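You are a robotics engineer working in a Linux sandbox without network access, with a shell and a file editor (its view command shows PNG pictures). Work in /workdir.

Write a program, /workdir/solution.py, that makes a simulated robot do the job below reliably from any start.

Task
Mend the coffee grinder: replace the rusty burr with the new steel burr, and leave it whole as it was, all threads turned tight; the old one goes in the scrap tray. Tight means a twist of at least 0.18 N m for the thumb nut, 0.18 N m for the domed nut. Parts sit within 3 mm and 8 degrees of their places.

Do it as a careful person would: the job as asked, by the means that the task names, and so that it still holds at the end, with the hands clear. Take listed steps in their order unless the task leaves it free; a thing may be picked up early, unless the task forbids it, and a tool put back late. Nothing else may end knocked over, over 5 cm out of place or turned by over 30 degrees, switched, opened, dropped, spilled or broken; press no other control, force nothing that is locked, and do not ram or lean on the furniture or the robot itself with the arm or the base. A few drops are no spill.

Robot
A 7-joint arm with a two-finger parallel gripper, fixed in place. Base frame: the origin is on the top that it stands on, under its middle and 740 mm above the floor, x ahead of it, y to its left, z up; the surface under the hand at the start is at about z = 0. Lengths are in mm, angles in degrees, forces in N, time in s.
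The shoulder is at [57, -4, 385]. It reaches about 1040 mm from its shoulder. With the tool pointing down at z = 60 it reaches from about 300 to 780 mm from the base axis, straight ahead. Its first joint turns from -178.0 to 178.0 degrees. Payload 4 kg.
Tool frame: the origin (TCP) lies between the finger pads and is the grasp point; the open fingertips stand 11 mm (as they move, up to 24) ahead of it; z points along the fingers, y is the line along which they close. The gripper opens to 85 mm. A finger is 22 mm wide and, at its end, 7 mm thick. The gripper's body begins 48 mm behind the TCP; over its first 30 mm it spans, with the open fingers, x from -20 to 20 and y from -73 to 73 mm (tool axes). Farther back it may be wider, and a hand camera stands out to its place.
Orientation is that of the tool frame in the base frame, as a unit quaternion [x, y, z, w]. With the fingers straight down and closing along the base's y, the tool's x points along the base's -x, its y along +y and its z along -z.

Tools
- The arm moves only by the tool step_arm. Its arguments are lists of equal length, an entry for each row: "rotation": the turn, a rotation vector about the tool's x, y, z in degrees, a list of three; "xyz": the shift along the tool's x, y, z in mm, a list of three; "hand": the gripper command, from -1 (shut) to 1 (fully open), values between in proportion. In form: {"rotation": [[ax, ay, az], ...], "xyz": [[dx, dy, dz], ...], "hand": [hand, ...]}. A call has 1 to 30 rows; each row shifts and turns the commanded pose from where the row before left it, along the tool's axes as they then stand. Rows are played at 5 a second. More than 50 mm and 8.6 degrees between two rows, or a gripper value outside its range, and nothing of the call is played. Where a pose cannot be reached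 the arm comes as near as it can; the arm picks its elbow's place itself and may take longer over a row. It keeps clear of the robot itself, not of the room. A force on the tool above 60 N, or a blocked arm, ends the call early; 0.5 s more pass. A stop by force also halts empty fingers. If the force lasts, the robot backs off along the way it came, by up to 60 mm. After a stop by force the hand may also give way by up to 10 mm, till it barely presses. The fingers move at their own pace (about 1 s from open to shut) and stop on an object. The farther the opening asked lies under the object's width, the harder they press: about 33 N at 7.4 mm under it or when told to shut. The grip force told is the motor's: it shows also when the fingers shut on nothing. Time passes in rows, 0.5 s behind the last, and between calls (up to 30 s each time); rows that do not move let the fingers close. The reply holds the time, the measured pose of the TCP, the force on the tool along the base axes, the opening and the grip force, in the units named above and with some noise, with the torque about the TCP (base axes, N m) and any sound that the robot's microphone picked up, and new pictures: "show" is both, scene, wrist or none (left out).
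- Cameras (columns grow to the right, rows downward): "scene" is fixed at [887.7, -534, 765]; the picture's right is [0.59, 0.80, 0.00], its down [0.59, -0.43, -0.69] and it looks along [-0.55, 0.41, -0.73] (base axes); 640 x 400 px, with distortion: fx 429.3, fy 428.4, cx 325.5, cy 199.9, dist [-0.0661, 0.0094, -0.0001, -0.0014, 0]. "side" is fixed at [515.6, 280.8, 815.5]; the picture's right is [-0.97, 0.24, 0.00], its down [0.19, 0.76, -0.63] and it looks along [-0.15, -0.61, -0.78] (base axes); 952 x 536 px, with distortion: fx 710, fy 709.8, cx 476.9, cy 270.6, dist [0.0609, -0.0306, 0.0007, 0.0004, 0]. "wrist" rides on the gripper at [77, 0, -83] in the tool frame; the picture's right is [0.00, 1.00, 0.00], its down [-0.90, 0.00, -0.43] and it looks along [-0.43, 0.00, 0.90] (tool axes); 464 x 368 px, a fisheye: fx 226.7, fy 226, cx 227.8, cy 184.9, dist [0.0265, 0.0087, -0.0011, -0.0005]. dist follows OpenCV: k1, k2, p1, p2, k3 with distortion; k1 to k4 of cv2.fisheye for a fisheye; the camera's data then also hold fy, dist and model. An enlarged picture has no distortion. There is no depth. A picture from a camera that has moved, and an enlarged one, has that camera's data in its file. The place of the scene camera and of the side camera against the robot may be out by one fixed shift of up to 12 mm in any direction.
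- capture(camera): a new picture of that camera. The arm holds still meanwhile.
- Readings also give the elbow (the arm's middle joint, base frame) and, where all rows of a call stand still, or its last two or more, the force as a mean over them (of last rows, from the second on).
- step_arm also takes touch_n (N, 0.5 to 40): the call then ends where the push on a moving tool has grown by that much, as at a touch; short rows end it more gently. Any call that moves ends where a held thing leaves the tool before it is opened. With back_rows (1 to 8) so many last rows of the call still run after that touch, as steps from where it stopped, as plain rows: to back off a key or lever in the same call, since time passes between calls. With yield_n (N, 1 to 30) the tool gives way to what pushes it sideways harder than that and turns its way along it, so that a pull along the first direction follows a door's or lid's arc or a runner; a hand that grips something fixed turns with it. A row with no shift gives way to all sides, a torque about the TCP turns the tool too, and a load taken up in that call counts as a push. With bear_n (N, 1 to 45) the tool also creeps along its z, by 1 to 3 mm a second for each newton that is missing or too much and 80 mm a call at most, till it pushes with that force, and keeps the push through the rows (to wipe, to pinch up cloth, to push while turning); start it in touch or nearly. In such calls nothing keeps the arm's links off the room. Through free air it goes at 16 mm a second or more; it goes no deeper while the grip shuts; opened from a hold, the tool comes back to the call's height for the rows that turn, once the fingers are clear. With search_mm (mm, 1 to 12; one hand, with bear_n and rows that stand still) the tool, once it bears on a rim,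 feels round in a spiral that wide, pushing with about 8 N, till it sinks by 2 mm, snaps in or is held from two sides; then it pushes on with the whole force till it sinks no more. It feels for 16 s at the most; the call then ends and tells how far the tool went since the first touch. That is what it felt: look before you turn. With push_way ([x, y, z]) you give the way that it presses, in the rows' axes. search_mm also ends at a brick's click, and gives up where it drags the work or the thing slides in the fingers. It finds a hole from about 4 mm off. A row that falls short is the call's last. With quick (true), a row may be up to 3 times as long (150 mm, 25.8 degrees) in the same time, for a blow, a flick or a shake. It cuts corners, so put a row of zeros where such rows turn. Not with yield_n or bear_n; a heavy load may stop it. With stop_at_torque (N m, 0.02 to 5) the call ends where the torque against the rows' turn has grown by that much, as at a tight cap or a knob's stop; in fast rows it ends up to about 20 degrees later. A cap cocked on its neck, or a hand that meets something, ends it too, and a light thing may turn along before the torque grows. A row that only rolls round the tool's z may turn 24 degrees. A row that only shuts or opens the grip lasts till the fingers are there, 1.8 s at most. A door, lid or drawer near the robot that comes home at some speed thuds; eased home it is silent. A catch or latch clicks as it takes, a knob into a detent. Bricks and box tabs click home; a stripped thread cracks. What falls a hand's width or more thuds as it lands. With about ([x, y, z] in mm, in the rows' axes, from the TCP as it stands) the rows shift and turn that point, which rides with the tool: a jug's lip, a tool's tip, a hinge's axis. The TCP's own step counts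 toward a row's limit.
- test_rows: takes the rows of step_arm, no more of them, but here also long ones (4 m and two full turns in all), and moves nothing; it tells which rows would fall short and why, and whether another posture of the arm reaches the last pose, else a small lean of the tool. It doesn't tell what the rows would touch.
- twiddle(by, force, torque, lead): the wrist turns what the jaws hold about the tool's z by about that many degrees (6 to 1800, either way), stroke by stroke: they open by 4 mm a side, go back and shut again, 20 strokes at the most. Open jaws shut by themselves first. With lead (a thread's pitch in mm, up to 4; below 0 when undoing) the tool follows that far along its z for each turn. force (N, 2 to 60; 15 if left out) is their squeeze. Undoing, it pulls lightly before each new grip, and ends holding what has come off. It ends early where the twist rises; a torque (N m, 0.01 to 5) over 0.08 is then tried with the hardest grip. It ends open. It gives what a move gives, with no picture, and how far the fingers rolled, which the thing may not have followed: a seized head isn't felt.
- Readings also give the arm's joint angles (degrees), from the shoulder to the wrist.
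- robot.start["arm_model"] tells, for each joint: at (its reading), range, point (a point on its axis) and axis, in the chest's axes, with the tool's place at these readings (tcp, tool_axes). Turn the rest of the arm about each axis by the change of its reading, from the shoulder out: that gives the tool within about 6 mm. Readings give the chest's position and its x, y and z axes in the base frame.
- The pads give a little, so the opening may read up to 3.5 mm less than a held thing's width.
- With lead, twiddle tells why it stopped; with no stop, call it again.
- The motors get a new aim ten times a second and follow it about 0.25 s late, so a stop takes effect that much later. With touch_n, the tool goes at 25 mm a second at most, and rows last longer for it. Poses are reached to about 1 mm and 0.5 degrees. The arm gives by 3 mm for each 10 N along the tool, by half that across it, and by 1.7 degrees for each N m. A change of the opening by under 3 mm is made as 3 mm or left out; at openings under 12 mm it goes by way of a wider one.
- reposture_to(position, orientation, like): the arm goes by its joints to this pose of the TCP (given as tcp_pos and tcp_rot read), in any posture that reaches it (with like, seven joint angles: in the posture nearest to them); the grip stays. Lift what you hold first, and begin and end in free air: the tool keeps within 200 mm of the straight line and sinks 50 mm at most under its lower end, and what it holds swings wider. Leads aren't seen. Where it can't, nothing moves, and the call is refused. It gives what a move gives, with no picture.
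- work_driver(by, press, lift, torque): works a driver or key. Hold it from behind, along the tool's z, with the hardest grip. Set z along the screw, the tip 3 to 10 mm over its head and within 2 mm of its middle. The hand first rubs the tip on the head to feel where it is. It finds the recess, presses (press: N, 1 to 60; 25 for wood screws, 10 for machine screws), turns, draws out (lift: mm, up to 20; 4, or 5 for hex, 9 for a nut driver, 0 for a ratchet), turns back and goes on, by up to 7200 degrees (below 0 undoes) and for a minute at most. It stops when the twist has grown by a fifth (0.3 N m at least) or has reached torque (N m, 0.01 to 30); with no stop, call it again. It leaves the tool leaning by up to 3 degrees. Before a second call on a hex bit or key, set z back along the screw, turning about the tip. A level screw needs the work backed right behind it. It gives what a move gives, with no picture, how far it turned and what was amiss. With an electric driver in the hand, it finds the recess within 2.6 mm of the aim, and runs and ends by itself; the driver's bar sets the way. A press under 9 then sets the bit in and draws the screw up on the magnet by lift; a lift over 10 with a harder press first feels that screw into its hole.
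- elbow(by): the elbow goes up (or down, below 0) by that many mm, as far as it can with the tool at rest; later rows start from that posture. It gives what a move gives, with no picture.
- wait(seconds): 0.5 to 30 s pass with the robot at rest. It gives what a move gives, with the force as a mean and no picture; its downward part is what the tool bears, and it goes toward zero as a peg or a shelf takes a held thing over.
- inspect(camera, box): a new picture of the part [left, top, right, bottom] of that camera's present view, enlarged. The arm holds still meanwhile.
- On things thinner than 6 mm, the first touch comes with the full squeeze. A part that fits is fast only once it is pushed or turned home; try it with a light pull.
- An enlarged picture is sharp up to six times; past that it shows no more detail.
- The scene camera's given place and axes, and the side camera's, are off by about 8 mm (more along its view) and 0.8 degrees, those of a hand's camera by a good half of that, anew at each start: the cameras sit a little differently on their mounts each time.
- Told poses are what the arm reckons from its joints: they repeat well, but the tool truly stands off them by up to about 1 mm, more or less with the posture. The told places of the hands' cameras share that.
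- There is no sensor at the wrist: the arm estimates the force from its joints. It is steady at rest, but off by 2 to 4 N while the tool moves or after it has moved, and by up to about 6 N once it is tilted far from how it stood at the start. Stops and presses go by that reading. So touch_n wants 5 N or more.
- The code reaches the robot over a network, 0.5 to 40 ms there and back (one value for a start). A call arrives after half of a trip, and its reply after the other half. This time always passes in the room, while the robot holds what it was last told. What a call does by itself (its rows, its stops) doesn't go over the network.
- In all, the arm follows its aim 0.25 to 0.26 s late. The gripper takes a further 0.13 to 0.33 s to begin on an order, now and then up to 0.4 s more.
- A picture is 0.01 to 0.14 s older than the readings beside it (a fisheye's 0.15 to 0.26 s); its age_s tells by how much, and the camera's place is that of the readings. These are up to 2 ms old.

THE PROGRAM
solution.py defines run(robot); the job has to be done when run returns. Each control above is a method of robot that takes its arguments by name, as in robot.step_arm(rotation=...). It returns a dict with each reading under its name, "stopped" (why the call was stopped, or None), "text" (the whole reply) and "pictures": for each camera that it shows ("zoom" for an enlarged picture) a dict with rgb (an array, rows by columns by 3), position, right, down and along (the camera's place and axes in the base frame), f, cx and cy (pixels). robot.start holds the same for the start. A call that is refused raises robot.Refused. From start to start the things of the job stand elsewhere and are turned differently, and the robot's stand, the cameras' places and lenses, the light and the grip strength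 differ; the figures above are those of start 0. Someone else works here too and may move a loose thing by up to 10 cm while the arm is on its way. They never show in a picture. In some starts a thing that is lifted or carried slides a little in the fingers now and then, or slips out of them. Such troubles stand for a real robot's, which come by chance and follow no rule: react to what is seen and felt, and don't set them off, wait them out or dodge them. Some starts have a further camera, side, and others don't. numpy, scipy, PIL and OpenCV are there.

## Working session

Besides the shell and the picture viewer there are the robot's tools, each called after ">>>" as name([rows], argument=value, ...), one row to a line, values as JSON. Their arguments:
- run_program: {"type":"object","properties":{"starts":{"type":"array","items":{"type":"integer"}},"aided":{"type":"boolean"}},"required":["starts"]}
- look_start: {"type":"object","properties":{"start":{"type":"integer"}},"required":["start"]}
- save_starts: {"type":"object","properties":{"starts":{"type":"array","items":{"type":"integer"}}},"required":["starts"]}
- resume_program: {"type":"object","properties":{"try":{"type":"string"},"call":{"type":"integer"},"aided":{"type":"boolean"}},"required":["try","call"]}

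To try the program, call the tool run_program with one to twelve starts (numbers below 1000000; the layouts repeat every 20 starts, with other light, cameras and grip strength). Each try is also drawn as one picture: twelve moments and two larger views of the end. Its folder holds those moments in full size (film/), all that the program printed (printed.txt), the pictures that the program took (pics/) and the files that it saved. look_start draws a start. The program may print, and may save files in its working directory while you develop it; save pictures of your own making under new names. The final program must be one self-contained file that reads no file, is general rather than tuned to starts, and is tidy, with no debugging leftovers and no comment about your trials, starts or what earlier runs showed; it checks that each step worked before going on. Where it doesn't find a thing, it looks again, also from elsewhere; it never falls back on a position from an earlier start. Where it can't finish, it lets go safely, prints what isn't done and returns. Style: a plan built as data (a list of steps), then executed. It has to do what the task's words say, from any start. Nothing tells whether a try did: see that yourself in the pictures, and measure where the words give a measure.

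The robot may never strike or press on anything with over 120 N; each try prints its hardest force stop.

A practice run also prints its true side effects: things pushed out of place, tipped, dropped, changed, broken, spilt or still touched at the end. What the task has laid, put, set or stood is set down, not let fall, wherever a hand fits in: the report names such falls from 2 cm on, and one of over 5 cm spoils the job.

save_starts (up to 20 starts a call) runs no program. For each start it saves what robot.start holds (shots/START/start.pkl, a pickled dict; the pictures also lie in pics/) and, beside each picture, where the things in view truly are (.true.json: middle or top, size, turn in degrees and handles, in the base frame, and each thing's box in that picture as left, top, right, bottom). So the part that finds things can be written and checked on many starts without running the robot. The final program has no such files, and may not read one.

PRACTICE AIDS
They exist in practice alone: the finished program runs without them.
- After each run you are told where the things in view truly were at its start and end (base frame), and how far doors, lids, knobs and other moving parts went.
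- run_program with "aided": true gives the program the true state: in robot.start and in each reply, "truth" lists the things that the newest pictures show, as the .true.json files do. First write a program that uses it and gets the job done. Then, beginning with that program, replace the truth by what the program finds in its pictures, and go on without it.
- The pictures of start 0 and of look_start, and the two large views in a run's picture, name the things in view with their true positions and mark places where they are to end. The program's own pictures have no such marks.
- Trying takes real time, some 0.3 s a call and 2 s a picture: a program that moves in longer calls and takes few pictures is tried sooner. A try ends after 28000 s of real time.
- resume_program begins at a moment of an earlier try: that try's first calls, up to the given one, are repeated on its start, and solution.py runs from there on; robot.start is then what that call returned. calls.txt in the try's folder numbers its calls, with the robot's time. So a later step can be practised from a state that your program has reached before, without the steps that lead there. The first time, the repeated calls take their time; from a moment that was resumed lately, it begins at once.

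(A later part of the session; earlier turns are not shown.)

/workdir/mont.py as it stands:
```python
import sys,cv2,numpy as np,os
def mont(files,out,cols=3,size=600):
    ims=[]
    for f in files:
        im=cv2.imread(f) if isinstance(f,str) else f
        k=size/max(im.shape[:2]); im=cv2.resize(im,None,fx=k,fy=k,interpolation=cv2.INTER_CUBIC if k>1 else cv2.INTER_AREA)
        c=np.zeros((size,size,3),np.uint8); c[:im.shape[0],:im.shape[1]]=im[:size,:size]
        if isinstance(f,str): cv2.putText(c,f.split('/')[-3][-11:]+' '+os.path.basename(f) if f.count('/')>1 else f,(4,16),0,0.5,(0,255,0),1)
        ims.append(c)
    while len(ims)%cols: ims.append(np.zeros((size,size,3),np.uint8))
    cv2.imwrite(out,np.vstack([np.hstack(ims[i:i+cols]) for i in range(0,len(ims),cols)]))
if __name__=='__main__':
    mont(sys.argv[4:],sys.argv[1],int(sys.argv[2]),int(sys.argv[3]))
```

```bash
cd /workdir && cat src/c_shapes.py src/d_arm.py
```

```text
# ---------------------------------------------------------------- shapes of the parts
# A shape takes the eye's place in the part's frame and lists the edges that show from there.
# A part's frame has its origin in the middle of the underside and z along its hole.

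STUD_X = 62.0


def facing(eye, points, normal):
    return np.sum(unit(eye - points) * normal, axis=-1)


def ring(eye, radius, z, tone, x=0.0, when=lambda top, side: top > 0.1):
    """A level circle; when(top, side) picks its points by how a top face and a side face there face the eye."""
    a = np.linspace(0, 2 * np.pi, int(np.clip(5 * radius, 24, 120)), endpoint=False)
    out = np.column_stack([np.cos(a), np.sin(a), 0 * a])
    points = radius * out + [x, 0, z]
    keep = when(facing(eye, points, UP), facing(eye, points, out))
    return points[keep], np.cross(UP, out)[keep], out[keep], tone


def line(start, end, outward, tone, gap=2.0):
    start, end = np.asarray(start, float), np.asarray(end, float)
    count = max(int(np.linalg.norm(end - start) / gap), 2)
    points = start + (np.arange(count)[:, None] + 0.5) / count * (end - start)
    return points, np.tile(unit(end - start), (count, 1)), np.tile(np.asarray(outward, float), (count, 1)), tone


def flanks(eye, radius, low, high, tone):
    """The two side edges of an upright cylinder."""
    distance = np.hypot(*eye[:2])
    if distance < 1.2 * radius:
        return []
    ways = [heading(bearing(eye) + side * np.degrees(np.arccos(radius / distance))) for side in (-1, 1)]
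    return [line(radius * way + low * UP, radius * way + high * UP, way, tone, 1.5) for way in ways]


def drum(eye, radius, low, high, tone):
    """The silhouette of an upright cylinder."""
    return [ring(eye, radius, high, tone, when=lambda top, side: top * side < 0),
            ring(eye, radius, low, tone, when=lambda top, side: top * side > 0),
            *flanks(eye, radius, low, high, tone)]


def ball(eye, centre, radius, tone):
    way = unit(eye - centre)
    dip = radius / np.linalg.norm(eye - centre)
    first = unit(np.cross(way, [0.6, 0.8, 0.0]))
    a = np.linspace(0, 2 * np.pi, 48, endpoint=False)[:, None]
    out = first * np.cos(a) + np.cross(way, first) * np.sin(a)
    return centre + radius * (dip * way + np.sqrt(1 - dip ** 2) * out), np.cross(way, out), out, tone


def oblong(low, high, z, tone, gap=2.0):
    """The four edges of a level rectangle: two along x, then two along y."""
    (x0, y0), (x1, y1) = low, high
    return [line((x0, y0, z), (x1, y0, z), (0, -1, 0), tone, gap), line((x0, y1, z), (x1, y1, z), (0, 1, 0), tone, gap),
            line((x0, y0, z), (x0, y1, z), (-1, 0, 0), tone, gap), line((x1, y0, z), (x1, y1, z), (1, 0, 0), tone, gap)]


def block(eye, low, high, tone, gap=2.0):
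    """The level edges in the silhouette of a box."""
    pieces = []
    for z, up in ((high[2], UP), (low[2], -UP)):
        for edge in oblong(low[:2], high[:2], z, tone, gap):
            if facing(eye, edge[0][0], up) * facing(eye, edge[0][0], edge[2][0]) < 0:
                pieces.append(edge)
    return pieces


def open_pads_shape(eye):
    """The finger pads in the tool frame, with the gripper fully open."""
    pieces = []
    for k in (-1, 1):
        pieces += [line((-11, k * 42.75, -24), (-11, k * 42.75, 3), (0, -k, 0), "dark", 0.7),
                   line((11, k * 49.25, -25), (11, k * 49.25, 4), (0, k, 0), "any", 0.7),
                   line((11, k * 44.1, -25), (11, k * 44.1, 4), (0, -k, 0), "light", 0.7),
                   line((-5, k * 42.5, 10.3), (5, k * 42.5, 10.3), UP, "dark", 0.5),
                   line((11, k * 44.5, -26.7), (11, k * 49, -26.7), -UP, "light", 0.2),
                   line((9, k * 43.3, 9.95), (9, k * 48.5, 9.95), UP, "dark", 0.2)]
    return pieces


def grinder_shape(eye):
    """The bowl's rim, and the edges of the top plate that the bowl does not hide."""
    pieces = [ring(eye, 52.5, 97, "blue"), ring(eye, 48.8, 97, "dark")]
    for points, along, outward, tone in block(eye, (-75, -64, 63.3), (75, 64, 66.5), "any", 4.0):
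        at_rim = points + (eye - points) * (97 - points[:, 2:]) / (eye[2] - points[:, 2:])
        clear = np.hypot(at_rim[:, 0], at_rim[:, 1]) > 54
        pieces.append((points[clear], along[clear], outward[clear], tone))
    return pieces


def thumb_nut_shape(eye):
    return [*drum(eye, 13.2, 5.4, 15, "gold"), ring(eye, 3.2, 15, "any"),
            ring(eye, 13.2, 15, "light", when=lambda top, side: (top > 0.1) & (side > 0))]


def domed_nut_shape(eye):
    return drum(eye, 13.2, 5.2, 15, "dark")


def burr_shape(eye, tone="light"):
    return [ring(eye, 11.05, 42, tone), ring(eye, 6.1, 42, "dark"),
            ring(eye, 11.05, 23, "any", when=lambda top, side: side > 0.1),
            ring(eye, 19.6, 0.3, "any", when=lambda top, side: side > -0.1)]


def rusty_burr_shape(eye):
    return burr_shape(eye, "any")


def bridge_shape(eye):
    return [*block(eye, (-76, -11, 0), (76, 11, 12), "dark", 2.5), ring(eye, 6.5, 12, "any"),
            ring(eye, 3.75, 12, "any", -STUD_X), ring(eye, 3.75, 12, "any", STUD_X)]


def crank_arm_shape(eye):
    return [*oblong((14, -6.85), (56, 6.85), 24.7, "any")[:2], ball(eye, np.array([72.0, 0, 42]), 12, "any")]


def crank_shape(eye):
    return [*crank_arm_shape(eye), *oblong((-11, -11), (11, 11), 25, "any", 1.2)[:3],
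            *oblong((-4.7, -4.7), (4.7, 4.7), 25, "dark", 1.2)]


def tray_shape(eye):
    return oblong((-45, -45), (45, 45), 23, "red", 3.0)[:2] + oblong((-55, -35), (55, 35), 23, "red", 3.0)[2:]


# ---------------------------------------------------------------- the arm

class Trouble(Exception):
    """Something did not go as it should; the step may be tried again."""


def fingertip(opening):
    """How far the fingertips stand ahead of the TCP."""
    return float(np.interp(opening, (26, 40, 60, 85), (23.7, 22.0, 18.6, 10.5)))


def gripper_boxes(opening):
    """The fingers and the palm, in the tool frame."""
    tip, half = fingertip(opening), opening / 2
    finger = [((-12, half - 0.5, tip - 38), (12, half + 8, tip + 0.3)),
              ((-14, half + 1, tip - 85), (14, half + 16, tip - 12)),
              ((-20, half + 3, -90), (20, half + 32, tip - 42)),
              ((-20, half + 3, -90), (20, 73, tip - 60))]
    mirrored = [((low[0], -high[1], low[2]), (high[0], -low[1], high[2])) for low, high in finger]
    return np.array(finger + mirrored + [((-20, -45, -90), (20, 45, -48)), ((-45, -45, -200), (45, 45, -76))], float)


def hand_points(opening):
    """Points through all of the hand, camera included, in the tool frame."""
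    return np.vstack([box_points(box, 14) for box in (*gripper_boxes(opening), ((40, -25, -110), (110, 25, -61)))])


class Arm:
    """Moves the tool by poses in the base frame. The twist is the camera's bearing against the arm's own."""

    WRIST = 310.0
    NEAREST, FARTHEST = 255.0, 708.0

    def __init__(self, robot, after_call):
        self.robot, self.reading, self.hand = robot, robot.start, 1.0
        self.after_call = after_call
        self.aim, self.at_rest = self.pose, False
        self.shoulder = np.add(robot.start["chest position"], [*robot.start["arm_model"]["point"][0][:2], 0.0])

    @property
    def pose(self):
        return frame(self.reading["tcp_pos"], Rot.from_quat(self.reading["tcp_rot"]).as_rotvec(degrees=True))

    @property
    def opening(self):
        return self.reading["opening"]

    @property
    def torque(self):
        """The twist that resists a clockwise turn, as seen from above."""
        return self.reading["torque"][2]

    @property
    def twist(self):
        last_joint = self.reading["joint angles"][6]
        return last_joint + wrap(self.twist_at(self.aim) - last_joint)

    def azimuth(self, pose):
        return bearing(pose[:3, 3] - self.shoulder)

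    def twist_at(self, tool):
        return wrap(head_of(tool) - self.azimuth(tool))

    def reaches(self, tool, margin=0.0):
        span = np.linalg.norm(backed(tool, self.WRIST)[:3, 3] - self.shoulder)
        return self.NEAREST + margin < span < self.FARTHEST - margin

    def within_reach(self, tool):
        """The pose, leaned in or out as little as it takes to reach it."""
        axis = np.cross(heading(self.azimuth(tool)), UP)
        for lean in sorted(range(-30, 31, 2), key=abs):
            if self.reaches(turned(tool, lean * axis)):
                return turned(tool, lean * axis)
        raise Trouble("a place is out of the arm's reach")

    def call(self, name, **arguments):
        """Runs a control of the robot; gives why it stopped early, or None.

        The joints stick and slip about their aim, so the aim is drawn only half way toward each reading.
        """
        try:
            self.reading, self.at_rest = getattr(self.robot, name)(**arguments), name == "wait"
        except self.robot.Refused as refusal:
            raise Trouble(f"the robot refused a move: {refusal}")
        miss = inv(self.aim) @ self.pose
        trust = 1.0 if self.reading["stopped"] or np.linalg.norm(miss[:3, 3]) > 2.5 else 0.0 if self.at_rest else 0.5
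        self.aim = self.aim @ frame(trust * miss[:3, 3], trust * turn_of(miss))
        self.after_call()
        if name == "step_arm" and "out of reach" in self.reading["text"]:
            raise Trouble("the arm fell short of a pose")
        return self.reading["stopped"]

    def rows(self, steps, **options):
        """Plays steps, each a pose in the frame of the one before."""
        for first in range(0, len(steps), 30):
            batch = steps[first:first + 30]
            self.aim = reduce(np.matmul, batch, self.aim)
            stopped = self.call("step_arm", rotation=[turn_of(step).tolist() for step in batch],
                                xyz=[step[:3, 3].tolist() for step in batch], hand=[self.hand] * len(batch), **options)
            if stopped:
                return stopped
        return None

    def move(self, target, twist=None, step=45.0, **options):
        """Goes to a pose along an arc about the shoulder, by the shortest roll unless a twist is given."""
        twist = self.twist + wrap(self.twist_at(target) - self.twist) if twist is None else twist
        start, end = (np.array([self.azimuth(pose), np.hypot(*(pose[:2, 3] - self.shoulder[:2])), pose[2, 3],
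                                roll, *lean_of(pose)]) for pose, roll in ((self.aim, self.twist), (target, twist)))
        change = end - start
        change[0] = wrap(change[0])
        length = np.linalg.norm([np.radians(change[0]) * max(start[1], end[1]), *change[1:3]])
        turn = np.hypot(change[0] + change[3], np.linalg.norm(change[4:]))
        poses = []
        for share in np.linspace(0, 1, int(max(length / step, turn / 8.0)) + 2):
            azimuth, radius, z, roll, *lean = start + share * change
            poses.append(pointing(self.shoulder * [1, 1, 0] + radius * heading(azimuth) + z * UP, azimuth + roll, lean))
        return self.rows([inv(a) @ b for a, b in zip(poses, poses[1:])], **options)

    def go(self, target, twist=None, step=45.0):
        """A move through free air."""
        stopped = self.move(target, twist, step)
        if stopped:
            raise Trouble(stopped)

    def settle(self, target, tolerance=0.35):
        for _ in range(5):
            if apart(self.pose, target) < tolerance and abs(self.pose[2, 3] - target[2, 3]) < 1.0:
                return
            self.go(target)

    def rest(self):
        """Lets the arm come to a stand, as a picture is a little older than its readings."""
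        if not self.at_rest:
            self.call("wait", seconds=0.5)

    def grip(self, opening):
        self.hand = float(np.clip(opening / 42.5 - 1, -1, 1))
        self.rows([np.eye(4)] * 2)

    def push(self, by):
        """Shifts the aim along the fingers; against something firm, each mm presses with about 3 N."""
        self.rows([frame((0, 0, by))])

    def roll(self, degrees, lead=0.0):
        """Rolls about the fingers, anticlockwise as seen from above, rising by `lead` for each turn."""
        count = int(np.ceil(abs(degrees) / 23.9))
        self.rows([frame((0, 0, -lead * degrees / 360 / count), (0, 0, -degrees / count)) for _ in range(count)])
```

```bash
cd /workdir && cat src/e_things.py src/f_sight.py
```

```text
# ---------------------------------------------------------------- the things of the job

FELT_Z = 9.0


@dataclass(eq=False)
class Thing:
    name: str
    shape: Callable
    boxes: list                 # what it fills, in its own frame
    is_round: bool = False
    rest_pitch: float = 0.0     # how far it tips when it lies on the board
    pose: np.ndarray = None     # in the base frame, once it has been seen
    lost: bool = False          # it has fallen, and has not been seen since

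    def solids(self):
        return [] if self.pose is None or self.lost else [(self.pose, np.array(box, float)) for box in self.boxes]

    def corners(self, pose=None):
        return apply(self.pose if pose is None else pose, np.vstack([box_points(box) for box in self.boxes]))


@dataclass(eq=False)
class Part(Thing):
    seat: np.ndarray = None     # its place in the grinder's frame
    entry: float = 161.0        # height of the tip that it goes over, in the grinder's frame
    grip_z: float = 26.0        # the TCP stands this far over its underside
    width: float = 22.0         # between the pads
    thread: float = 0.0         # how far it is screwed down
    mounted: bool = True
    raised: float = 0.0         # how far it stands over its seat while it is mounted
    place: np.ndarray = None    # where it is to be set down on the board
    hold: np.ndarray = None     # its pose in the tool frame while it is held


def upright_box(radius, low, high, x=0.0):
    return (x - radius, -radius, low), (x + radius, radius, high)


def make_things():
    nut = dict(is_round=True, width=25.5, grip_z=26.2)
    burr = dict(boxes=[upright_box(19.6, 0, 23), upright_box(11, 23, 42)], is_round=True,
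                seat=frame((0, 0, 69)), grip_z=50.0)
    things = [
        Thing("grinder", grinder_shape, [((-75, -67, FELT_Z), (75, 67, 68)), upright_box(53, 68, 97),
                                         upright_box(5, 97, 161), upright_box(8, 68, 137, -STUD_X),
                                         upright_box(8, 68, 137, STUD_X)]),
        Thing("scrap tray", tray_shape, [((-55, -45, 0), (55, 45, 24))]),
        Part("domed nut", domed_nut_shape, [upright_box(13.2, 0, 20)], seat=frame((0, 0, 150)), thread=6.5, **nut),
        Part("crank", crank_shape, [upright_box(11, 0, 25), ((11, -7, 19), (80, 7, 25)), upright_box(12, 25, 54, 72)],
             seat=frame((0, 0, 125), -90 * UP), grip_z=27.0, rest_pitch=16.0),
        *(Part(name, thumb_nut_shape, [upright_box(13.2, 0, 15)], seat=frame((x, 0, 125)), entry=137.0, thread=7.0, **nut)
          for name, x in (("first thumb nut", STUD_X), ("second thumb nut", -STUD_X))),
        Part("bridge", bridge_shape, [((-76, -11, 0), (76, 11, 12))], seat=frame((0, 0, 113)), grip_z=25.7),
        Part("rusty burr", rusty_burr_shape, **burr),
        Part("new burr", burr_shape, mounted=False, **burr)]
    return {thing.name: thing for thing in things}


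# ---------------------------------------------------------------- seeing

GOOD_FIT = 0.5


def level_grid(centre, half, step):
    line = np.arange(-half, half + 0.1, step)
    return np.stack(np.meshgrid(line, line, [0.0]), axis=-1)[:, :, 0] + centre


def peaks(score, grid, count, least, spacing):
    """The places of the highest scores on a grid, the highest first."""
    spots = []
    while len(spots) < count and score.max() > least:
        spots.append(grid[np.unravel_index(score.argmax(), score.shape)] * [1, 1, 0])
        score = score * (np.linalg.norm((grid - spots[-1])[..., :2], axis=-1) > spacing)
    return spots


def blue_spots(views):
    """Places that look like the grinder's blue bowl."""
    grid = level_grid(85 * UP, 900, 6)
    blue = sum(ramp(tones(view.sample(view.project(grid)))["blue"], 0.1, 0.28) * view.shows(grid) for view in views)
    return peaks(cv2.GaussianBlur(blue, (0, 0), 5) - cv2.GaussianBlur(blue, (0, 0), 12), grid, 3, 0.01, 120)


def odd_spots(view, centre):
    """Places round a centre where something small and unknown stands out from the ground."""
    grid = level_grid(centre * [1, 1, 0] + 24 * UP, 300, 2)
    image = view.sample(view.project(grid))
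    ground = cv2.medianBlur(image.astype(np.uint8), 35)
    odd = ramp(np.linalg.norm(image - ground, axis=-1) / (ground.mean(axis=-1) + 40.0), 0.15, 0.5)
    free = cv2.erode((view.shows(grid) & (gap_to(grid, view.blocks) > 0)).astype(np.uint8), np.ones((5, 5)))
    odd = (odd * free).astype(np.float32)
    score = cv2.GaussianBlur(odd, (0, 0), 4) - 1.5 * cv2.GaussianBlur(odd, (0, 0), 18)
    return peaks(score * np.exp(-np.sum((grid - centre)[..., :2] ** 2, axis=-1) / 300 ** 2), grid, 5, 0.03, 30)


class Sight:
    """Finds the things with the hand's camera and keeps their poses up to date."""

    def __init__(self, arm, things):
        self.arm, self.things, self.grinder = arm, things, things["grinder"]
        self.parts = [thing for thing in things.values() if isinstance(thing, Part)]
        self.lens = View(arm.robot.start["pictures"]["wrist"])
        self.on_tool = inv(arm.pose) @ self.lens.told
        self.mount = np.eye(4)
        self.ground = self.bare = None

    def shoot(self, points=None):
        """A picture, enlarged about these points if there are any."""
        self.arm.rest()
        if points is None:
            return View(self.arm.robot.capture(camera="wrist")["pictures"]["wrist"], self.mount)
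        self.lens.pose = self.arm.pose @ self.on_tool @ self.mount
        size = np.array(self.lens.rgb.shape[1::-1])
        pixels = np.clip(self.lens.project(points), 0, size)
        half = int(np.clip(np.ptp(pixels, axis=0).max() / 2 + 8, 39, 125))
        centre = np.clip((pixels.min(axis=0) + pixels.max(axis=0)) // 2, half, size - half).astype(int)
        box = [*(centre - half).tolist(), *(centre + half).tolist()]
        return View(self.arm.robot.inspect(camera="wrist", box=box)["pictures"]["zoom"], self.mount)

    def follow(self):
        """Carries the parts along with the grinder or the hand."""
        for part in self.parts:
            if part.hold is not None:
                part.pose = self.arm.pose @ part.hold
            elif part.mounted and self.grinder.pose is not None:
                part.pose = self.grinder.pose @ part.seat @ frame(part.raised * UP)

    def solids(self, *but):
        self.follow()
        return [solid for thing in self.things.values() if thing not in but for solid in thing.solids()]

    def masked(self, view, *but):
        """The view, told what else stands in its way."""
        view.blocks = self.solids(*but) + [(self.arm.pose, box) for box in gripper_boxes(self.arm.opening)]
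        return view

    def calibrate(self, with_grinder=False):
        """Finds how the camera really sits, from the open finger pads and, once it is known, the grinder."""
        self.arm.rest()
        tool, first = self.arm.pose, self.mount
        pads = self.shoot(apply(tool, box_points(((-11, -55, -30), (11, 55, 14)))))
        views = [self.masked(self.shoot(self.grinder.corners()), self.grinder)] if with_grinder else []

        def grinder_at(x):
            return self.grinder.pose @ frame(x[6:9], x[9] * UP)

        def scene(x):
            for view in [pads, *views]:
                view.pose = view.told @ first @ frame(x[:3], x[3:6])
            return [(pads, open_pads_shape, tool)] + [(view, grinder_shape, grinder_at(x)) for view in views]

        spread, reach = ([1.5] * 3 + [0.6] * 3 + [2, 2, 2, 1], 12) if with_grinder else ([5] * 3 + [0.6] * 3, 44)
        x, share = fit(scene, spread, reach, rounds=9)
        if share < 0.65:
            return False
        self.mount = first @ frame(x[:3], x[3:6])
        if with_grinder:
            self.grinder.pose = grinder_at(x)
        return True

    def see_grinder(self, view=None, reach=7):
        view = self.masked(view or self.shoot(self.grinder.corners()), self.grinder)
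        pose, share = refine([view], grinder_shape, self.grinder.pose, (3, 3, 0.5, 0, 0, 2), reach)
        if share > GOOD_FIT:
            self.grinder.pose = pose
            self.follow()
        return share > GOOD_FIT

    def see(self, thing, earlier=None, reach=8):
        """Measures a loose thing near where it should be; `earlier` gathers the views of one approach."""
        views = [] if earlier is None else earlier
        views.append(self.masked(self.shoot(thing.corners()), thing))
        tilt = 2.0 * (tilt_of(thing.pose) > 1)
        spread = (3, 3, 1.0, tilt, tilt, 0 if thing.is_round else 3)
        pose, share = refine(views[-1:], thing.shape, thing.pose, spread, reach)
        if share > GOOD_FIT:
            both, joint_share = refine(views, thing.shape, pose, spread, 2)
            thing.pose = both if joint_share > 0.8 * share else pose
        return share > GOOD_FIT

    def see_held(self, part):
        """Measures how the part sits in the fingers now."""
        view = self.masked(self.shoot(part.corners(self.arm.pose @ part.hold)), part)
        spread = (0.1, 0.2, 4, 0, 0, 0) if part.thread else (1.0, 0.2, 4, 0, 2, 0 if part.is_round else 0.3)
        pose, share = refine([view], part.shape, part.pose, spread, 9)
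        if share > 0.3:
            part.hold = inv(self.arm.pose) @ pose
        return share > 0.3

    def resting(self, thing, yaw=0.0):
        """How a thing stands on the board, as a pose over the origin."""
        lift = self.grinder.pose[2, 3] + FELT_Z + 11 * np.sin(np.radians(thing.rest_pitch))
        return frame(lift * UP, yaw * UP) @ frame(turn=(0, thing.rest_pitch, 0))

    def scan(self, thing, centre):
        """Looks for a loose thing all round a place, from where the hand is."""
        view = self.shoot()
        if thing.is_round:
            guesses = [shifted(self.resting(thing), spot) for spot in odd_spots(self.masked(view, thing), centre)]
        else:
            cells = level_grid(centre * [1, 1, 0], 240, 80).reshape(-1, 3)
            rests = [self.resting(thing, yaw) for yaw in range(0, 360 if thing.rest_pitch else 180, 6)]
            found = search(view, thing.shape, [shifted(rest, cell) for cell in cells for rest in rests], 40, 4)
            self.masked(view, thing)
            guesses = []
            for _, pose in found[:200]:
                if view.shows(thing.corners(pose)).mean() > 0.7 and all(apart(pose, p) > 12 for p in guesses):
                    guesses.append(pose)
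        best = (GOOD_FIT + 0.1, None)
        for guess in guesses[:5]:
            best = max(best, self.examine(thing, guess), key=lambda item: item[0])
            if best[0] > 0.8:
                break
        if best[1] is None:
            return False
        reversed_ = thing.pose is not None and not thing.rest_pitch and best[1][:3, 0] @ thing.pose[:3, 0] < 0
        thing.pose, thing.lost = best[1] @ frame(turn=180 * UP * reversed_), False
        return True

    def examine(self, thing, guess):
        """The share and pose of the best fit near a guess; it leans only where that fits clearly better."""
        view = self.shoot(np.vstack([thing.corners(shifted(guess, 20 * heading(way))) for way in (0, 90, 180, 270)]))
        starts = [guess]
        if thing.is_round:
            leans = [frame(turn=25 * heading(way)) for way in range(0, 360, 30)]
            found = search(view, thing.shape, [guess @ frame((0, 0, -5)) @ lean for lean in leans], 36, 1.5)
            starts = [pose for _, pose in search(view, thing.shape, starts, 30, 1.0) + found[:3]]
        self.masked(view, thing)
        yaw, fits = 0 if thing.is_round else 4, [(0.0, guess)]
        for start in starts:
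            for tilt in (0, 6):
                pose, share = refine([view], thing.shape, start, (3, 3, 4, tilt, tilt, yaw), 4 if thing.is_round else 8)
                if Outline(thing.shape, view, pose).in_sight > 0.6 and gap_to(pose[:3, 3] + 8 * UP, view.blocks) > -9:
                    fits.append((share - 0.08 * (tilt_of(pose) > 0.1), pose))
        return max(fits, key=lambda item: item[0])

    def scan_grinder(self, centre):
        """Looks for the grinder round a place; of its two like-looking turns it keeps the one nearer the last."""
        view, last = self.shoot(), self.grinder.pose
        turns = [frame(centre, yaw * UP) for yaw in range(0, 180, 5)]
        for _, pose in search(view, grinder_shape, turns, 120, 4)[:3]:
            if last is not None and pose[:3, 0] @ last[:3, 0] < 0:
                pose = turned(pose, 180 * UP)
            self.grinder.pose = pose
            if self.see_grinder(reach=10) and self.see_grinder():
                return True
        self.grinder.pose = last
        return False

    def see_mounted(self, part, least=0.25):
        """How a part stands against its seat, as a pose in the seat's frame; None if it doesn't show there."""
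        seat = self.grinder.pose @ part.seat
        view = self.masked(self.shoot(part.corners(seat @ frame(part.raised * UP))), part)
        if part.is_round:
            seat = turned(seat, (bearing(view.eye - seat[:3, 3]) - bearing(seat[:3, 0])) * UP)
        spread = (0.1, 0.6, 4, 0, 0, 0) if part.thread else (0.7, 0.7, 1.5, 0, 0, 0 if part.is_round else 4)
        pose, share = refine([view], part.shape, seat @ frame(part.raised * UP), spread, 5)
        return inv(seat) @ pose if share > least else None

    def map_felt(self):
        """Takes a picture, and notes which of the places that it shows are bare felt."""
        view = self.masked(self.shoot())
        if self.ground is None:
            self.ground = level_grid(self.grinder.pose[:3, 3] + FELT_Z * UP, 400, 4)
            self.bare = np.zeros(self.ground.shape[:2], bool)
        pixels = view.project(self.ground)
        shown = view.shows(self.ground) & (np.linalg.norm(pixels - view.centre, axis=-1) < 0.9 * view.focal[0])
        near = shown & (np.linalg.norm(self.ground - self.grinder.pose[:3, 3], axis=-1) < 145)
        if near.sum() > 150:
            colour = view.sample(pixels, cv2.GaussianBlur(view.rgb, (0, 0), 1.2))
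            felt = np.median(colour[near], axis=0)
            hue, light = np.linalg.norm(unit(colour) - unit(felt), axis=-1), colour.sum(axis=-1) / felt.sum()
            self.bare[shown] = ((hue < 0.07) & (light > 0.55) & (light < 1.6))[shown]
            patches = label(self.bare)[0]
            self.bare &= patches == np.bincount(patches[self.bare], minlength=1).argmax()

    def is_bare(self, points):
        cells = np.clip(np.round((points - self.ground[0, 0]) / 4).astype(int), 0, len(self.ground) - 1)
        return self.bare[cells[..., 1], cells[..., 0]]
```

```bash
cd /workdir && cat src/g_hand.py src/h_job.py
```

```text
# ---------------------------------------------------------------- taking, carrying and setting down

READY = 38.0            # the opening with which the fingers go round a part
MOST_TWIST = 165.0
HAND = hand_points(READY + 4)


class Handler:
    """Takes, carries and sets down the parts, with a look before each contact."""

    def __init__(self, robot):
        self.arm = Arm(robot, self.check_hold)
        self.things = make_things()
        self.sight = Sight(self.arm, self.things)
        self.grinder, self.tray = self.things["grinder"], self.things["scrap tray"]

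    @property
    def held(self):
        return next((part for part in self.sight.parts if part.hold is not None), None)

    def check_hold(self):
        part = self.held
        if part and self.arm.opening < part.width - 6:
            now = self.arm.pose @ part.hold
            part.pose = shifted(now, (part.pose - now)[:3, 3] / 2)
            part.hold, part.lost = None, True
            raise Trouble(f"the {part.name} slipped out of the fingers")

    def clear_height(self, tool):
        """The TCP height at which the hand and its load pass over everything."""
        hanging = apply(tool, HAND) if self.held is None else np.vstack(
            [apply(tool, HAND), self.held.corners(tool @ self.held.hold)])
        tops = [apply(pose, box_points(box))[:, 2].max() for pose, box in self.sight.solids(self.held)]
        return max([170.0, *tops]) + 12 + tool[2, 3] - hanging[:, 2].min()

    def over(self, tool, height=0.0):
        return shifted(tool, (max(self.clear_height(tool), height, tool[2, 3]) - tool[2, 3]) * UP)

    def rise(self):
        if self.arm.pose[2, 3] < self.clear_height(self.arm.pose) - 3:
            self.arm.go(self.arm.within_reach(self.over(self.arm.aim)), step=25)

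    def travel(self, tool, height=0.0):
        """Goes up, and across to high above this pose."""
        self.rise()
        target = self.arm.within_reach(self.over(tool, height))
        self.arm.go(target, self.arm.twist_at(target), step=45 if self.held is None else 25)
        if abs(self.arm.reading["joint angles"][2]) > 60:
            self.arm.call("elbow", by=200)

    def look_down_on(self, place, height=290.0):
        """Brings the camera over a place, with the tool on the robot's side of it where there is room."""
        pose = frame(place * [1, 1, 0])
        head = self.arm.azimuth(pose)
        self.travel(pointing(pose[:3, 3] - 40 * heading(head), head), height)

    def find(self, thing):
        """Looks for a thing where it was last seen, then from several places over the board."""
        last = (self.grinder if thing.pose is None else thing).pose[:3, 3].copy()
        ways = [self.arm.azimuth(self.grinder.pose) + turn for turn in (180, 90, -90, 0)]
        for place in [last] + [self.grinder.pose[:3, 3] + 150 * heading(way) for way in ways]:
            self.look_down_on(place)
            if thing is self.grinder:
                if self.sight.scan_grinder(place * [1, 1, 0] + last[2] * UP):
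                    return
            elif self.sight.scan(thing, place):
                return
        raise Trouble(f"the {thing.name} is nowhere to be seen")

    def room(self, tool, *but):
        """How far the hand in this pose keeps from all other things, and its body from the board."""
        points = apply(tool, HAND)
        return min(gap_to(points, self.sight.solids(*but)).min(), points[HAND[:, 2] < -20, 2].min() - FELT_Z)

    def grip_pose(self, part, spin=0.0, pitch=0.0):
        """The tool round a part: spun about the part's hole and pitched about the middle of the pads."""
        pivot = part.grip_z - 16 + 11 * np.sin(np.radians(abs(pitch)))
        return backed(part.pose @ frame(pivot * UP, spin * UP) @ frame(turn=(0, pitch, 0)) @ frame(turn=(180, 0, 0)), 16)

    def choose_grip(self, part):
        """The spin and pitch with which the hand best reaches a part and gets by its neighbours."""
        options = []
        for spin in range(0, 360, 15 if part.is_round else 180):
            for pitch in sorted(range(-28, 29, 4), key=abs):
                tool = self.grip_pose(part, spin, pitch)
                if self.arm.reaches(tool) and self.arm.reaches(backed(tool, 45)):
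                    twists = [self.arm.twist_at(tool)]
                    cost = 2.0 * abs(pitch) + abs(twists[0]) / 20 + 5.0 * (part.rest_pitch > 0 and spin > 0) * 4
                    if not part.is_round:
                        twists.append(self.arm.twist_at(self.grinder.pose @ part.seat @ inv(part.pose) @ tool))
                    room = 20.0 if part.mounted else self.room(tool, part)
                    if room > 1 and np.abs(twists).max() < MOST_TWIST:
                        options.append((cost + 2.0 * max(18 - room, 0), spin, pitch))
                        break
        if not options:
            raise Trouble(f"the hand can't get at the {part.name}")
        return min(options)[1:]

    def close_on(self, part, spin=0.0):
        """Shuts the fingers on a part; they centre it and square it to the pads."""
        self.arm.grip(0)
        if abs(self.arm.opening - part.width + 0.7) > 3.5:
            self.arm.grip(READY)
            raise Trouble(f"the fingers did not close on the {part.name}")
        hold = inv(self.arm.pose) @ part.pose @ frame(turn=spin * UP * part.is_round)
        across = frame(turn=(180, 0, 0)) @ frame(turn=180 * UP * (hold[0, 0] < 0))
        pitch = np.degrees(np.arctan2(-hold[0, 2], -hold[2, 2]))
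        part.hold, part.mounted = frame(hold[:3, 3] * [1, 0, 1], (0, pitch, 0)) @ across, False

    def reach_down(self, tool):
        """The last stretch round a part, ready to stop at a touch."""
        if self.arm.move(tool, step=5, touch_n=9):
            self.arm.go(backed(self.arm.aim, 30))
            raise Trouble("the fingers met something on their way down")

    def pick(self, part):
        """Takes a part that lies loose."""
        for _ in range(6):
            if part.lost:
                self.find(part)
            grip, planned, views = self.choose_grip(part), part.pose, []
            self.travel(backed(self.grip_pose(part, *grip), 45))
            self.arm.grip(READY)
            if not self.sight.see(part, views):
                self.find(part)
                continue
            if apart(part.pose, planned) > 12:
                continue
            self.arm.go(backed(self.grip_pose(part, *grip), 45))
            if not self.sight.see(part, views, reach=4):
                continue
            self.arm.go(backed(self.grip_pose(part, *grip), part.boxes[0][1][2] + 8))
            self.reach_down(self.grip_pose(part, *grip))
            if self.sight.see(part, views, reach=4):
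                self.arm.settle(self.grip_pose(part, *grip))
                self.close_on(part, grip[0])
                self.arm.go(shifted(self.arm.aim, 20 * UP), step=10)
                return
            self.arm.go(backed(self.arm.aim, 45))
        raise Trouble(f"the {part.name} could not be taken")

    def free_place(self, part):
        """The best pose on bare felt for a part, clear of all else and of the places kept for others; or None."""
        hold = inv(frame(part.grip_z * UP, (180, 0, 0))) if part.hold is None else part.hold
        others = self.sight.solids(part) + [(other.place, np.array(box, float)) for other in self.sight.parts
                                            if other is not part and other.place is not None for box in other.boxes]
        spots = level_grid(self.grinder.pose[:3, 3] * [1, 1, 0], 260, 10).reshape(-1, 3)
        options = []
        for yaw in bearing(self.grinder.pose[:3, 0]) + np.arange(0, 360, 30 if part.is_round else 15):
            rest = self.sight.resting(part, yaw)
            outline = self.footprint(part, rest)
            bare = spots[self.sight.is_bare(outline + spots[:, None]).mean(axis=1) > 0.98]
            for spot, gap in zip(bare, gap_to(outline + bare[:, None] + 12 * UP, others).min(axis=1)):
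                tool = shifted(rest, spot) @ inv(hold)
                twist = abs(self.arm.twist_at(tool))
                if gap > 10 and twist < 140 and self.arm.reaches(tool, 12):
                    cost = apart(tool, self.grinder.pose @ part.seat) + 0.4 * twist + 8 * max(28 - gap, 0)
                    options.append((cost, shifted(rest, spot), tool))
        best = (np.inf, None)
        for cost, pose, tool in sorted(options, key=lambda option: option[0]):
            if cost > best[0]:
                break
            room = self.room(tool, part)
            if room > 8 and cost + 8 * max(22 - room, 0) < best[0]:
                best = (cost + 8 * max(22 - room, 0), pose)
        return best[1]

    def footprint(self, part, pose):
        """Points on the board under a part and a margin round it."""
        corners = part.corners(np.eye(4))
        low, high = corners.min(axis=0) * [1, 1, 0] - [8, 8, 0], corners.max(axis=0) * [1, 1, 0] + [8, 8, 0]
        points = apply(pose, np.unique(box_points((low, high), 11), axis=0))
        return points * [1, 1, 0] + (self.grinder.pose[2, 3] + FELT_Z) * UP

    def park(self, part):
        """Sets the held part down on a free place of the board."""
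        self.rise()
        for attempt in range(6):
            pose = self.free_place(part)
            if pose is None:
                self.travel(pointing(self.grinder.pose[:3, 3], self.arm.azimuth(self.grinder.pose) + 120 * (attempt % 3 - 1)), 280)
            else:
                self.travel(pose @ inv(part.hold))
            self.sight.map_felt()
            if pose is not None and self.sight.is_bare(self.footprint(part, pose)).mean() > 0.9:
                part.place = None
                return self.set_down(part, pose)
        raise Trouble(f"there is no free place for the {part.name}")

    def set_down(self, part, pose):
        """Lowers the held part from high over this pose until it stands, and lets go."""
        self.arm.go(self.arm.within_reach(shifted(pose @ inv(part.hold), 45 * UP)))
        self.sight.see_held(part)
        tool = self.arm.within_reach(pose @ inv(part.hold))
        self.arm.go(shifted(tool, 11 * UP), step=20)
        if not self.arm.move(shifted(tool, -14 * UP), step=1.5, touch_n=6):
            raise Trouble(f"the {part.name} found nothing to stand on")
        self.let_go(part)
        part.pose = shifted(pose, (part.pose - pose)[:3, 3] * [1, 1, 0])
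        self.arm.go(backed(self.arm.aim, 45), step=15)
        if not self.sight.see(part):
            self.find(part)

    def let_go(self, part):
        self.sight.follow()
        part.hold = None
        self.arm.grip(READY)


# ---------------------------------------------------------------- the steps

ATTEMPTS = 6
STROKE = 300.0
PITCH = 1.0
PRESS = 2.5             # mm of push on a nut, which keeps the loose grinder from turning along
FIRM_TWIST = 0.3        # N m, well over the 0.18 that is asked


class Job(Handler):
    def survey(self):
        """Finds the grinder, how the camera sits, and the loose things."""
        self.arm.grip(85)
        self.sight.calibrate()
        fixed = [View(picture) for picture in self.arm.robot.start["pictures"].values()]
        for spot in self.places_to_look(blue_spots(fixed)):
            self.look_down_on(spot)
            if any(self.sight.scan_grinder(near) for near in blue_spots([self.sight.shoot()])[:1]):
                break
        else:
            raise Trouble("the grinder is nowhere to be seen")
        for turn in (0, 60, -60):
            self.travel(pointing(self.grinder.pose[:3, 3], self.arm.azimuth(self.grinder.pose) + turn), 220)
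            if self.sight.see_grinder() and self.sight.calibrate(with_grinder=True):
                break
        else:
            raise Trouble("the hand's camera could not be calibrated")
        self.note_crank()
        self.find(self.tray)
        self.find(self.things["new burr"])
        self.keep_places()

    def places_to_look(self, likely):
        return likely + [self.arm.shoulder * [1, 1, 0] + 480 * heading(way) for way in (0, -45, 45, -90, 90, -135, 135)]

    def keep_places(self):
        """Maps the board from round the grinder, and keeps places on it for the long parts."""
        for turn in (-100, 0, 100):
            head = self.arm.azimuth(self.grinder.pose) + turn
            self.travel(pointing(self.grinder.pose[:3, 3] + 30 * heading(head) * bool(turn), head), 280)
            self.sight.map_felt()
        for part in self.sight.parts[::-1]:
            if not part.is_round:
                part.place = self.free_place(part)

    def note_crank(self):
        """Notes which way the crank points, so that it goes back as it was."""
        crank = self.things["crank"]
        view = self.sight.shoot(apply(self.grinder.pose, box_points(upright_box(85, 150, 180))))
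        seats = [turned(crank.seat, quarter * UP) for quarter in (0, 90, 180, 270)]
        shares = [refine([view], crank_arm_shape, self.grinder.pose @ seat, (1, 1, 1, 0, 0, 4), 6)[1] for seat in seats]
        crank.seat = seats[int(np.argmax(shares))]

    def locate_grinder(self):
        """Measures the grinder from where the hand is; if it has been moved away, finds it and tells so."""
        if self.sight.see_grinder():
            return True
        self.find(self.grinder)
        return False

    def reach_mounted(self, part, twist=None):
        """Brings the open fingers round a part on the grinder; a nut is met at this twist."""
        for _ in range(4):
            self.sight.follow()
            spin = self.choose_grip(part)[0] if twist is None else self.spin_for(part, twist)
            self.travel(self.grip_pose(part, spin))
            self.arm.grip(READY)
            if not self.locate_grinder():
                continue
            self.arm.go(backed(self.grip_pose(part, spin), 32))
            if self.sight.see_grinder(reach=4):
                self.reach_down(self.grip_pose(part, spin))
                return spin
        raise Trouble(f"the {part.name} could not be reached")

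    def spin_for(self, part, twist):
        return self.arm.azimuth(part.pose) + twist - bearing(part.pose[:3, 0])

    def round_nut(self, nut, twist, higher=0.0):
        """Rolls the open fingers back, measures how far a nut stands over its seat and centres them on it."""
        if abs(twist - self.arm.twist) > 3:
            self.arm.roll(twist - self.arm.twist)
        if not self.sight.see_grinder(reach=5):
            raise Trouble("the grinder has moved")
        offset = self.sight.see_mounted(nut)
        if offset is None:
            raise Trouble(f"the {nut.name} is not on its thread")
        nut.raised = offset[2, 3]
        self.sight.follow()
        self.arm.settle(backed(self.grip_pose(nut, self.spin_for(nut, twist)), higher), 0.5)

    def grip_and_press(self):
        self.arm.grip(0)
        self.arm.push(PRESS)

    def release_press(self):
        self.arm.grip(READY)
        self.arm.push(-PRESS)

    def unscrew(self, nut):
        """Turns a nut until it is past its thread, and ends with the open fingers round it."""
        self.reach_mounted(nut, -STROKE / 2)
        self.round_nut(nut, -STROKE / 2, 2.0)
        self.grip_and_press()
        self.arm.roll(45, PITCH)
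        self.release_press()
        undone = max(nut.raised - 1.0, 0.0)
        for _ in range(16):
            self.round_nut(nut, -STROKE / 2)
            if undone > nut.thread + 0.2 and nut.raised > nut.thread - 2:
                return
            self.arm.grip(0)
            self.arm.roll(STROKE, PITCH)
            self.arm.grip(READY)
            undone += PITCH * STROKE / 360
        raise Trouble(f"the {nut.name} does not come loose")

    def lift_off(self, part):
        """Takes a part off the grinder."""
        if part.thread:
            self.unscrew(part)
            spin = head_of(self.arm.pose) - bearing(part.pose[:3, 0])
        else:
            spin = self.reach_mounted(part)
            if self.sight.see_grinder(reach=3):
                self.arm.settle(self.grip_pose(part, spin))
        self.close_on(part, spin)
        free = part.entry - part.seat[2, 3] + 8
        if self.arm.move(shifted(self.arm.aim, free * UP), step=4, touch_n=12):
            raise Trouble(f"the {part.name} sticks")

    def recover_fallen(self, part):
        """Finds a part that has slipped: back over its spindle or stud, or somewhere else."""
        if not part.lost:
            return
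        self.travel(self.view_of_seat(part))
        self.locate_grinder()
        part.raised = part.thread
        offset = self.sight.see_mounted(part, least=0.33)
        if offset is None:
            self.find(part)
        else:
            part.mounted, part.lost, part.raised = True, False, offset[2, 3]

    def view_of_seat(self, part, twist=0.0):
        seat = self.grinder.pose @ part.seat
        return pointing(seat[:3, 3], self.arm.azimuth(seat) + twist)

    def take_off(self, part):
        """Moves a part from the grinder to the board."""
        self.recover_fallen(part)
        if part.mounted:
            self.lift_off(part)
        if self.held is part:
            self.park(part)

    def scrap(self, part):
        """Moves a part from the grinder into the scrap tray."""
        self.recover_fallen(part)
        if part.mounted:
            self.lift_off(part)
        elif self.held is not part:
            self.pick(part)
        for _ in range(4):
            planned = self.tray.pose
            pose = self.place_in_tray(part)
            self.travel(pose @ inv(part.hold))
            if not self.sight.see(self.tray):
                self.find(self.tray)
            elif apart(self.tray.pose, planned) < 6:
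                self.set_down(part, pose)
                break
        if not self.in_tray(part):
            raise Trouble(f"the {part.name} is not in the tray")

    def place_in_tray(self, part):
        options = []
        for x, y, yaw in np.ndindex(3, 3, 18):
            pose = self.tray.pose @ frame((16 * (x - 1), 9 * (y - 1), 4), 20 * yaw * UP)
            tool = pose @ inv(part.hold)
            lean = angle_between(tool[:3, 2], self.arm.within_reach(tool)[:3, 2])
            cost = (apart(pose, self.tray.pose) / 4 + 2 * lean + abs(self.arm.twist_at(tool)) / 15
                    + 2 * max(20 - self.room(tool, part, self.tray), 0))
            options.append((cost, pose))
        return min(options, key=lambda option: option[0])[1]

    def in_tray(self, part):
        return part.hold is None and np.all(np.abs(apply(inv(self.tray.pose), part.pose[:3, 3])) < (42, 32, 25))

    def tool_over_seat(self, part, above, head):
        """The tool pose that holds the part this far over its seat; a round part is turned to this bearing."""
        pose = self.grinder.pose @ part.seat @ frame(above * UP)
        tool = pose @ inv(part.hold)
        return turned(tool, (head - head_of(tool)) * UP * part.is_round, pose[:3, 3])

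    def choose_head(self, part):
        azimuth = self.arm.azimuth(self.grinder.pose @ part.seat)
        for twist in sorted(range(-160, 161, 20), key=abs):
            if all(self.arm.reaches(self.tool_over_seat(part, above, azimuth + twist)) for above in (0, 100)):
                return azimuth + twist
        return azimuth

    def slide_on(self, part):
        """Lowers the held part over its spindle or stud, and lets go once it is down."""
        entry = part.entry - part.seat[2, 3]
        home = part.thread
        for _ in range(8):
            head = self.choose_head(part)
            if apart(self.arm.pose, self.tool_over_seat(part, 0, head)) > 8:
                self.travel(self.tool_over_seat(part, entry + 14, head))
                if not self.locate_grinder():
                    continue
            for above in (14, 7, 3):
                self.arm.go(self.tool_over_seat(part, entry + above, head), step=12)
                if above > 3:
                    self.sight.see_held(part)
                    self.sight.see_grinder(reach=4)
            self.arm.settle(self.tool_over_seat(part, entry + 3, head), 0.3)
            self.arm.move(shifted(self.arm.aim, (home - entry - 7) * UP), step=1.5 if part.thread else 2.5, touch_n=6)
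            self.sight.see_held(part)
            self.sight.follow()
            part.raised = (inv(self.grinder.pose @ part.seat) @ part.pose)[2, 3]
            if part.raised < home + 2.2:
                self.let_go(part)
                part.mounted = True
                return
            self.arm.go(shifted(self.arm.aim, (entry + 14 - part.raised) * UP), step=6)
        raise Trouble(f"the {part.name} does not go on")

    def put_on(self, part):
        """Puts a part on the grinder, tightens it if it is a nut, and checks that it sits right."""
        self.recover_fallen(part)
        if not part.mounted:
            if self.held is not part:
                self.pick(part)
            self.slide_on(part)
        if part.thread:
            self.screw_tight(part)
        if not self.sits_right(part):
            self.lift_off(part)
            raise Trouble(f"the {part.name} did not sit right")

    def sits_right(self, part):
        """Whether a part shows on its seat, from any of three sides."""
        part.raised = 0.0
        for twist in (0, 80, -80):
            self.travel(self.view_of_seat(part, twist))
            offset = self.sight.see_mounted(part) if self.locate_grinder() else None
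            if offset is not None and np.linalg.norm(offset[:3, 3]) < 3.0 and abs(turn_of(offset)[2]) < 6:
                return True
        return False

    def screw_tight(self, nut):
        """Runs a nut down its thread, and turns the last of it in short steps until it is tight."""
        if apart(self.arm.pose, nut.pose) > 4 or self.arm.pose[2, 3] > nut.pose[2, 3] + nut.grip_z + 6:
            self.reach_mounted(nut, STROKE / 2)
        left, twists = np.inf, []
        for _ in range(16):
            self.round_nut(nut, STROKE / 2, 2.0)
            left = min(nut.raised, left - 0.6)
            free = np.clip((left - 1.1) / PITCH * 360, 0, STROKE)
            self.grip_and_press()
            self.arm.roll(-free, PITCH)
            twists.append(self.arm.torque)
            tight = self.turn_until_tight(STROKE - free, twists)
            self.release_press()
            if tight:
                return
        raise Trouble(f"the {nut.name} does not come tight")

    def turn_until_tight(self, degrees, twists):
        """Whether the twist stays firm, or rises so that the nut's flats force the shut fingers apart.

        One reading of the twist is too noisy to tell; `twists` gathers them, and their median is the idle level.
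        """
        narrowest = self.arm.opening
        for _ in range(int(degrees / 10)):
            self.arm.roll(-10, PITCH)
            twists.append(self.arm.torque)
            narrowest = min(narrowest, self.arm.opening)
            rise = np.array(twists[-3:]) - np.median(twists)
            if rise.mean() > FIRM_TWIST or (rise.max() > 0.6 * FIRM_TWIST and self.arm.opening > narrowest + 0.55):
                return True
        return False

    def check_work(self):
        """A last look at the tray, and at the parts that show on top of the grinder."""
        rusty = self.things["rusty burr"]
        self.look_down_on(self.tray.pose[:3, 3], 0)
        if not (self.sight.see(self.tray) and self.sight.see(rusty)):
            self.find(self.tray)
            self.find(rusty)
        if not self.in_tray(rusty):
            self.scrap(rusty)
        for part in self.sight.parts:
            if (part.thread or part.rest_pitch) and not self.sits_right(part):
                raise Trouble(f"the {part.name} does not sit right")

    def recover(self):
        """After a trouble: frees the fingers unless they carry something, and gets clear."""
        if self.held is None:
            self.arm.grip(READY)
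        self.rise()

    def hands_clear(self):
        self.rise()
        self.arm.go(self.arm.within_reach(shifted(self.arm.aim, 60 * UP)))

    def attempt(self, action, *things):
        """Does a step, trying again after each trouble; tells whether it worked."""
        for attempt in range(ATTEMPTS):
            try:
                if attempt:
                    self.recover()
                action(self, *things)
                return True
            except Trouble as trouble:
                print(f"Trouble: {trouble}.")
        return False

    def give_up(self):
        """Sets down what the hand holds, and gets clear."""
        if self.held is not None:
            self.attempt(Job.park, self.held)
        self.attempt(Job.hands_clear)


# ---------------------------------------------------------------- the plan

PLAN = [
    (Job.survey,),
    (Job.take_off, "domed nut"),
    (Job.take_off, "crank"),
    (Job.take_off, "first thumb nut"),
    (Job.take_off, "second thumb nut"),
    (Job.take_off, "bridge"),
    (Job.scrap, "rusty burr"),
    (Job.put_on, "new burr"),
    (Job.put_on, "bridge"),
    (Job.put_on, "first thumb nut"),
    (Job.put_on, "second thumb nut"),
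    (Job.put_on, "crank"),
    (Job.put_on, "domed nut"),
    (Job.check_work,),
    (Job.hands_clear,),
]


def run(robot):
    job = Job(robot)
    for index, (action, *names) in enumerate(PLAN):
        if not job.attempt(action, *(job.things[name] for name in names)):
            job.give_up()
            left = [" ".join([step[0].__name__.replace("_", " "), *step[1:]]) for step in PLAN[index:]]
            print(f"Not done: {'; '.join(left)}.")
            return
    print("The grinder is mended.")
```

```bash
cd /workdir && cat build.py && cat dev/full.py && ls dev runs && cat devv.py | head -60 && cat ed.py fv.py
```

```text
import sys,glob,pickle,numpy as np
src=''.join(open(f).read() for f in sorted(glob.glob('/workdir/src/*.py'))).rstrip()+'\n'
if len(sys.argv)>1:
    src+='\n\n'+open('/workdir/dev/wrap.py').read()
    for f in sys.argv[1:]: src+='\n'+open(f'/workdir/dev/{f}.py').read()
open('/workdir/solution.py','w').write(src)
compile(src,'solution.py','exec')
_run = run
_Job0 = Job.__init__
def _init(self, robot):
    _Job0(self, robot); _JOB[0] = self
Job.__init__ = _init
_STATES = {}
def _logged(f):
    def g(job, *a):
        log('==', f.__name__, *[p.name for p in a], 'call', _N[0]); _STATES[_N[0]] = state(job)
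        try: return f(job, *a)
        except Exception as e:
            log('!!', repr(e), ' < '.join(f'{x.name}' for x in traceback.extract_tb(e.__traceback__)[::-1])); raise
    g.__name__ = f.__name__
    return g
PLAN[:] = [(_logged(s[0]), *s[1:]) for s in PLAN]
def run(robot):
    try: _run(Spy(robot))
    except Exception:
        log(traceback.format_exc()); print(traceback.format_exc()[-600:])
    job = _JOB[0]; _STATES[_N[0]] = state(job)
    print(_N, job.arm.reading['time_s']); pickle.dump(_STATES, open('states.pkl', 'wb')); dump()
dev:
_state.py
e1.py
e2.py
e3.py
e4.py
e5.py
e5a.py
e6.py
e7.py
e8.py
full.py
lib.py
wrap.py

runs:
002_start0
003_start0
004_start0
005_start0
006_start0
007_start1
007_start10
007_start11
007_start14
007_start16
007_start17
007_start19
007_start2
007_start3
007_start4
007_start5
007_start8
008_start0
008_start1
008_start11
008_start16
009_start0
009_start5
010_start0
010_start1
010_start11
010_start16
010_start3
010_start5
011_start0
011_start1
011_start11
011_start16
011_start3
011_start5
012_start0
012_start1
012_start11
012_start16
012_start3
012_start5
013_start0
014_start0
015_start0
016_start20
016_start21
016_start22
016_start23
016_start24
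016_start25
016_start26
016_start27
016_start28
016_start29
016_start30
016_start31
import glob
exec(''.join(open(f).read() for f in sorted(glob.glob('/workdir/src/*.py'))),globals())
from data import *
def draw(view,items,k=2,im=None,mask=False):
    if im is None:
        im=cv2.resize(view.rgb[...,::-1].astype(np.uint8),None,fx=k,fy=k,interpolation=cv2.INTER_CUBIC)
        if mask:
            for pose,(lo,hi) in view.blocks:
                c=np.array([[x,y,z] for x in (lo[0],hi[0]) for y in (lo[1],hi[1]) for z in (lo[2],hi[2])])
                for i in range(8):
                    for b in (1,2,4):
                        if not i&b:
                            P=apply(pose,np.linspace(c[i],c[i|b],12)); P=P[(P-view.eye)@view.pose[:3,2]>3]
                            if len(P)>1: cv2.polylines(im,[np.clip((view.project(P)+.5)*k,-9999,9999).astype(np.int32)],False,(255,0,255),1)
    for shape,pose in items:
        o=Outline(shape,view,pose)
        if not len(o.points): continue
        st,pl=o.edges(3)
        ok=np.max(st*(np.abs(pl)<1.3),axis=1)>0.12
        for p,g in zip(o.pixels,ok):
            q=(p+0.5)*k-0.5
            cv2.circle(im,(int(q[0]*16),int(q[1]*16)),20,(0,255,0) if g else (0,0,255),-1,cv2.LINE_AA,4)
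    return im
def ortho(view,pose,z,half,res=0.25):
    g=np.arange(-half,half,res); X,Y=np.meshgrid(g,-g)
    P=apply(pose,np.stack([X,Y,0*X+z],-1))
    return view.sample(view.project(P))[...,::-1].astype(np.uint8).copy()
def sub(f,a,b,n=1):
    f=f if '/' in f else [x for x in __import__('glob').glob('src/*.py') if x[4]==f][0]
    s=open(f).read(); assert s.count(a)>=1,(f,a); open(f,'w').write(s.replace(a,b) if n==0 else s.replace(a,b,n))
def between(f,a,b,new):
    f=f if '/' in f else [x for x in __import__('glob').glob('src/*.py') if x[4]==f][0]
    s=open(f).read(); i=s.index(a); j=s.index(b,i) if b else len(s); open(f,'w').write(s[:i]+new+s[j:])
import sys,pickle,cv2,numpy as np,glob
from mont import mont
# fv.py cols size run_start:ids ...
cols,size=int(sys.argv[1]),int(sys.argv[2]); ims=[]
for a in sys.argv[3:]:
    d,ids=a.split(':'); r,s=d.split('_')
    F=pickle.load(open(f'runs/{r}_start{s}/fits.pkl','rb'))
    for i in ids.split(','):
        ims.append(cv2.imdecode(F[int(i)],1))
mont(ims,'v/a.png',cols,size)
```

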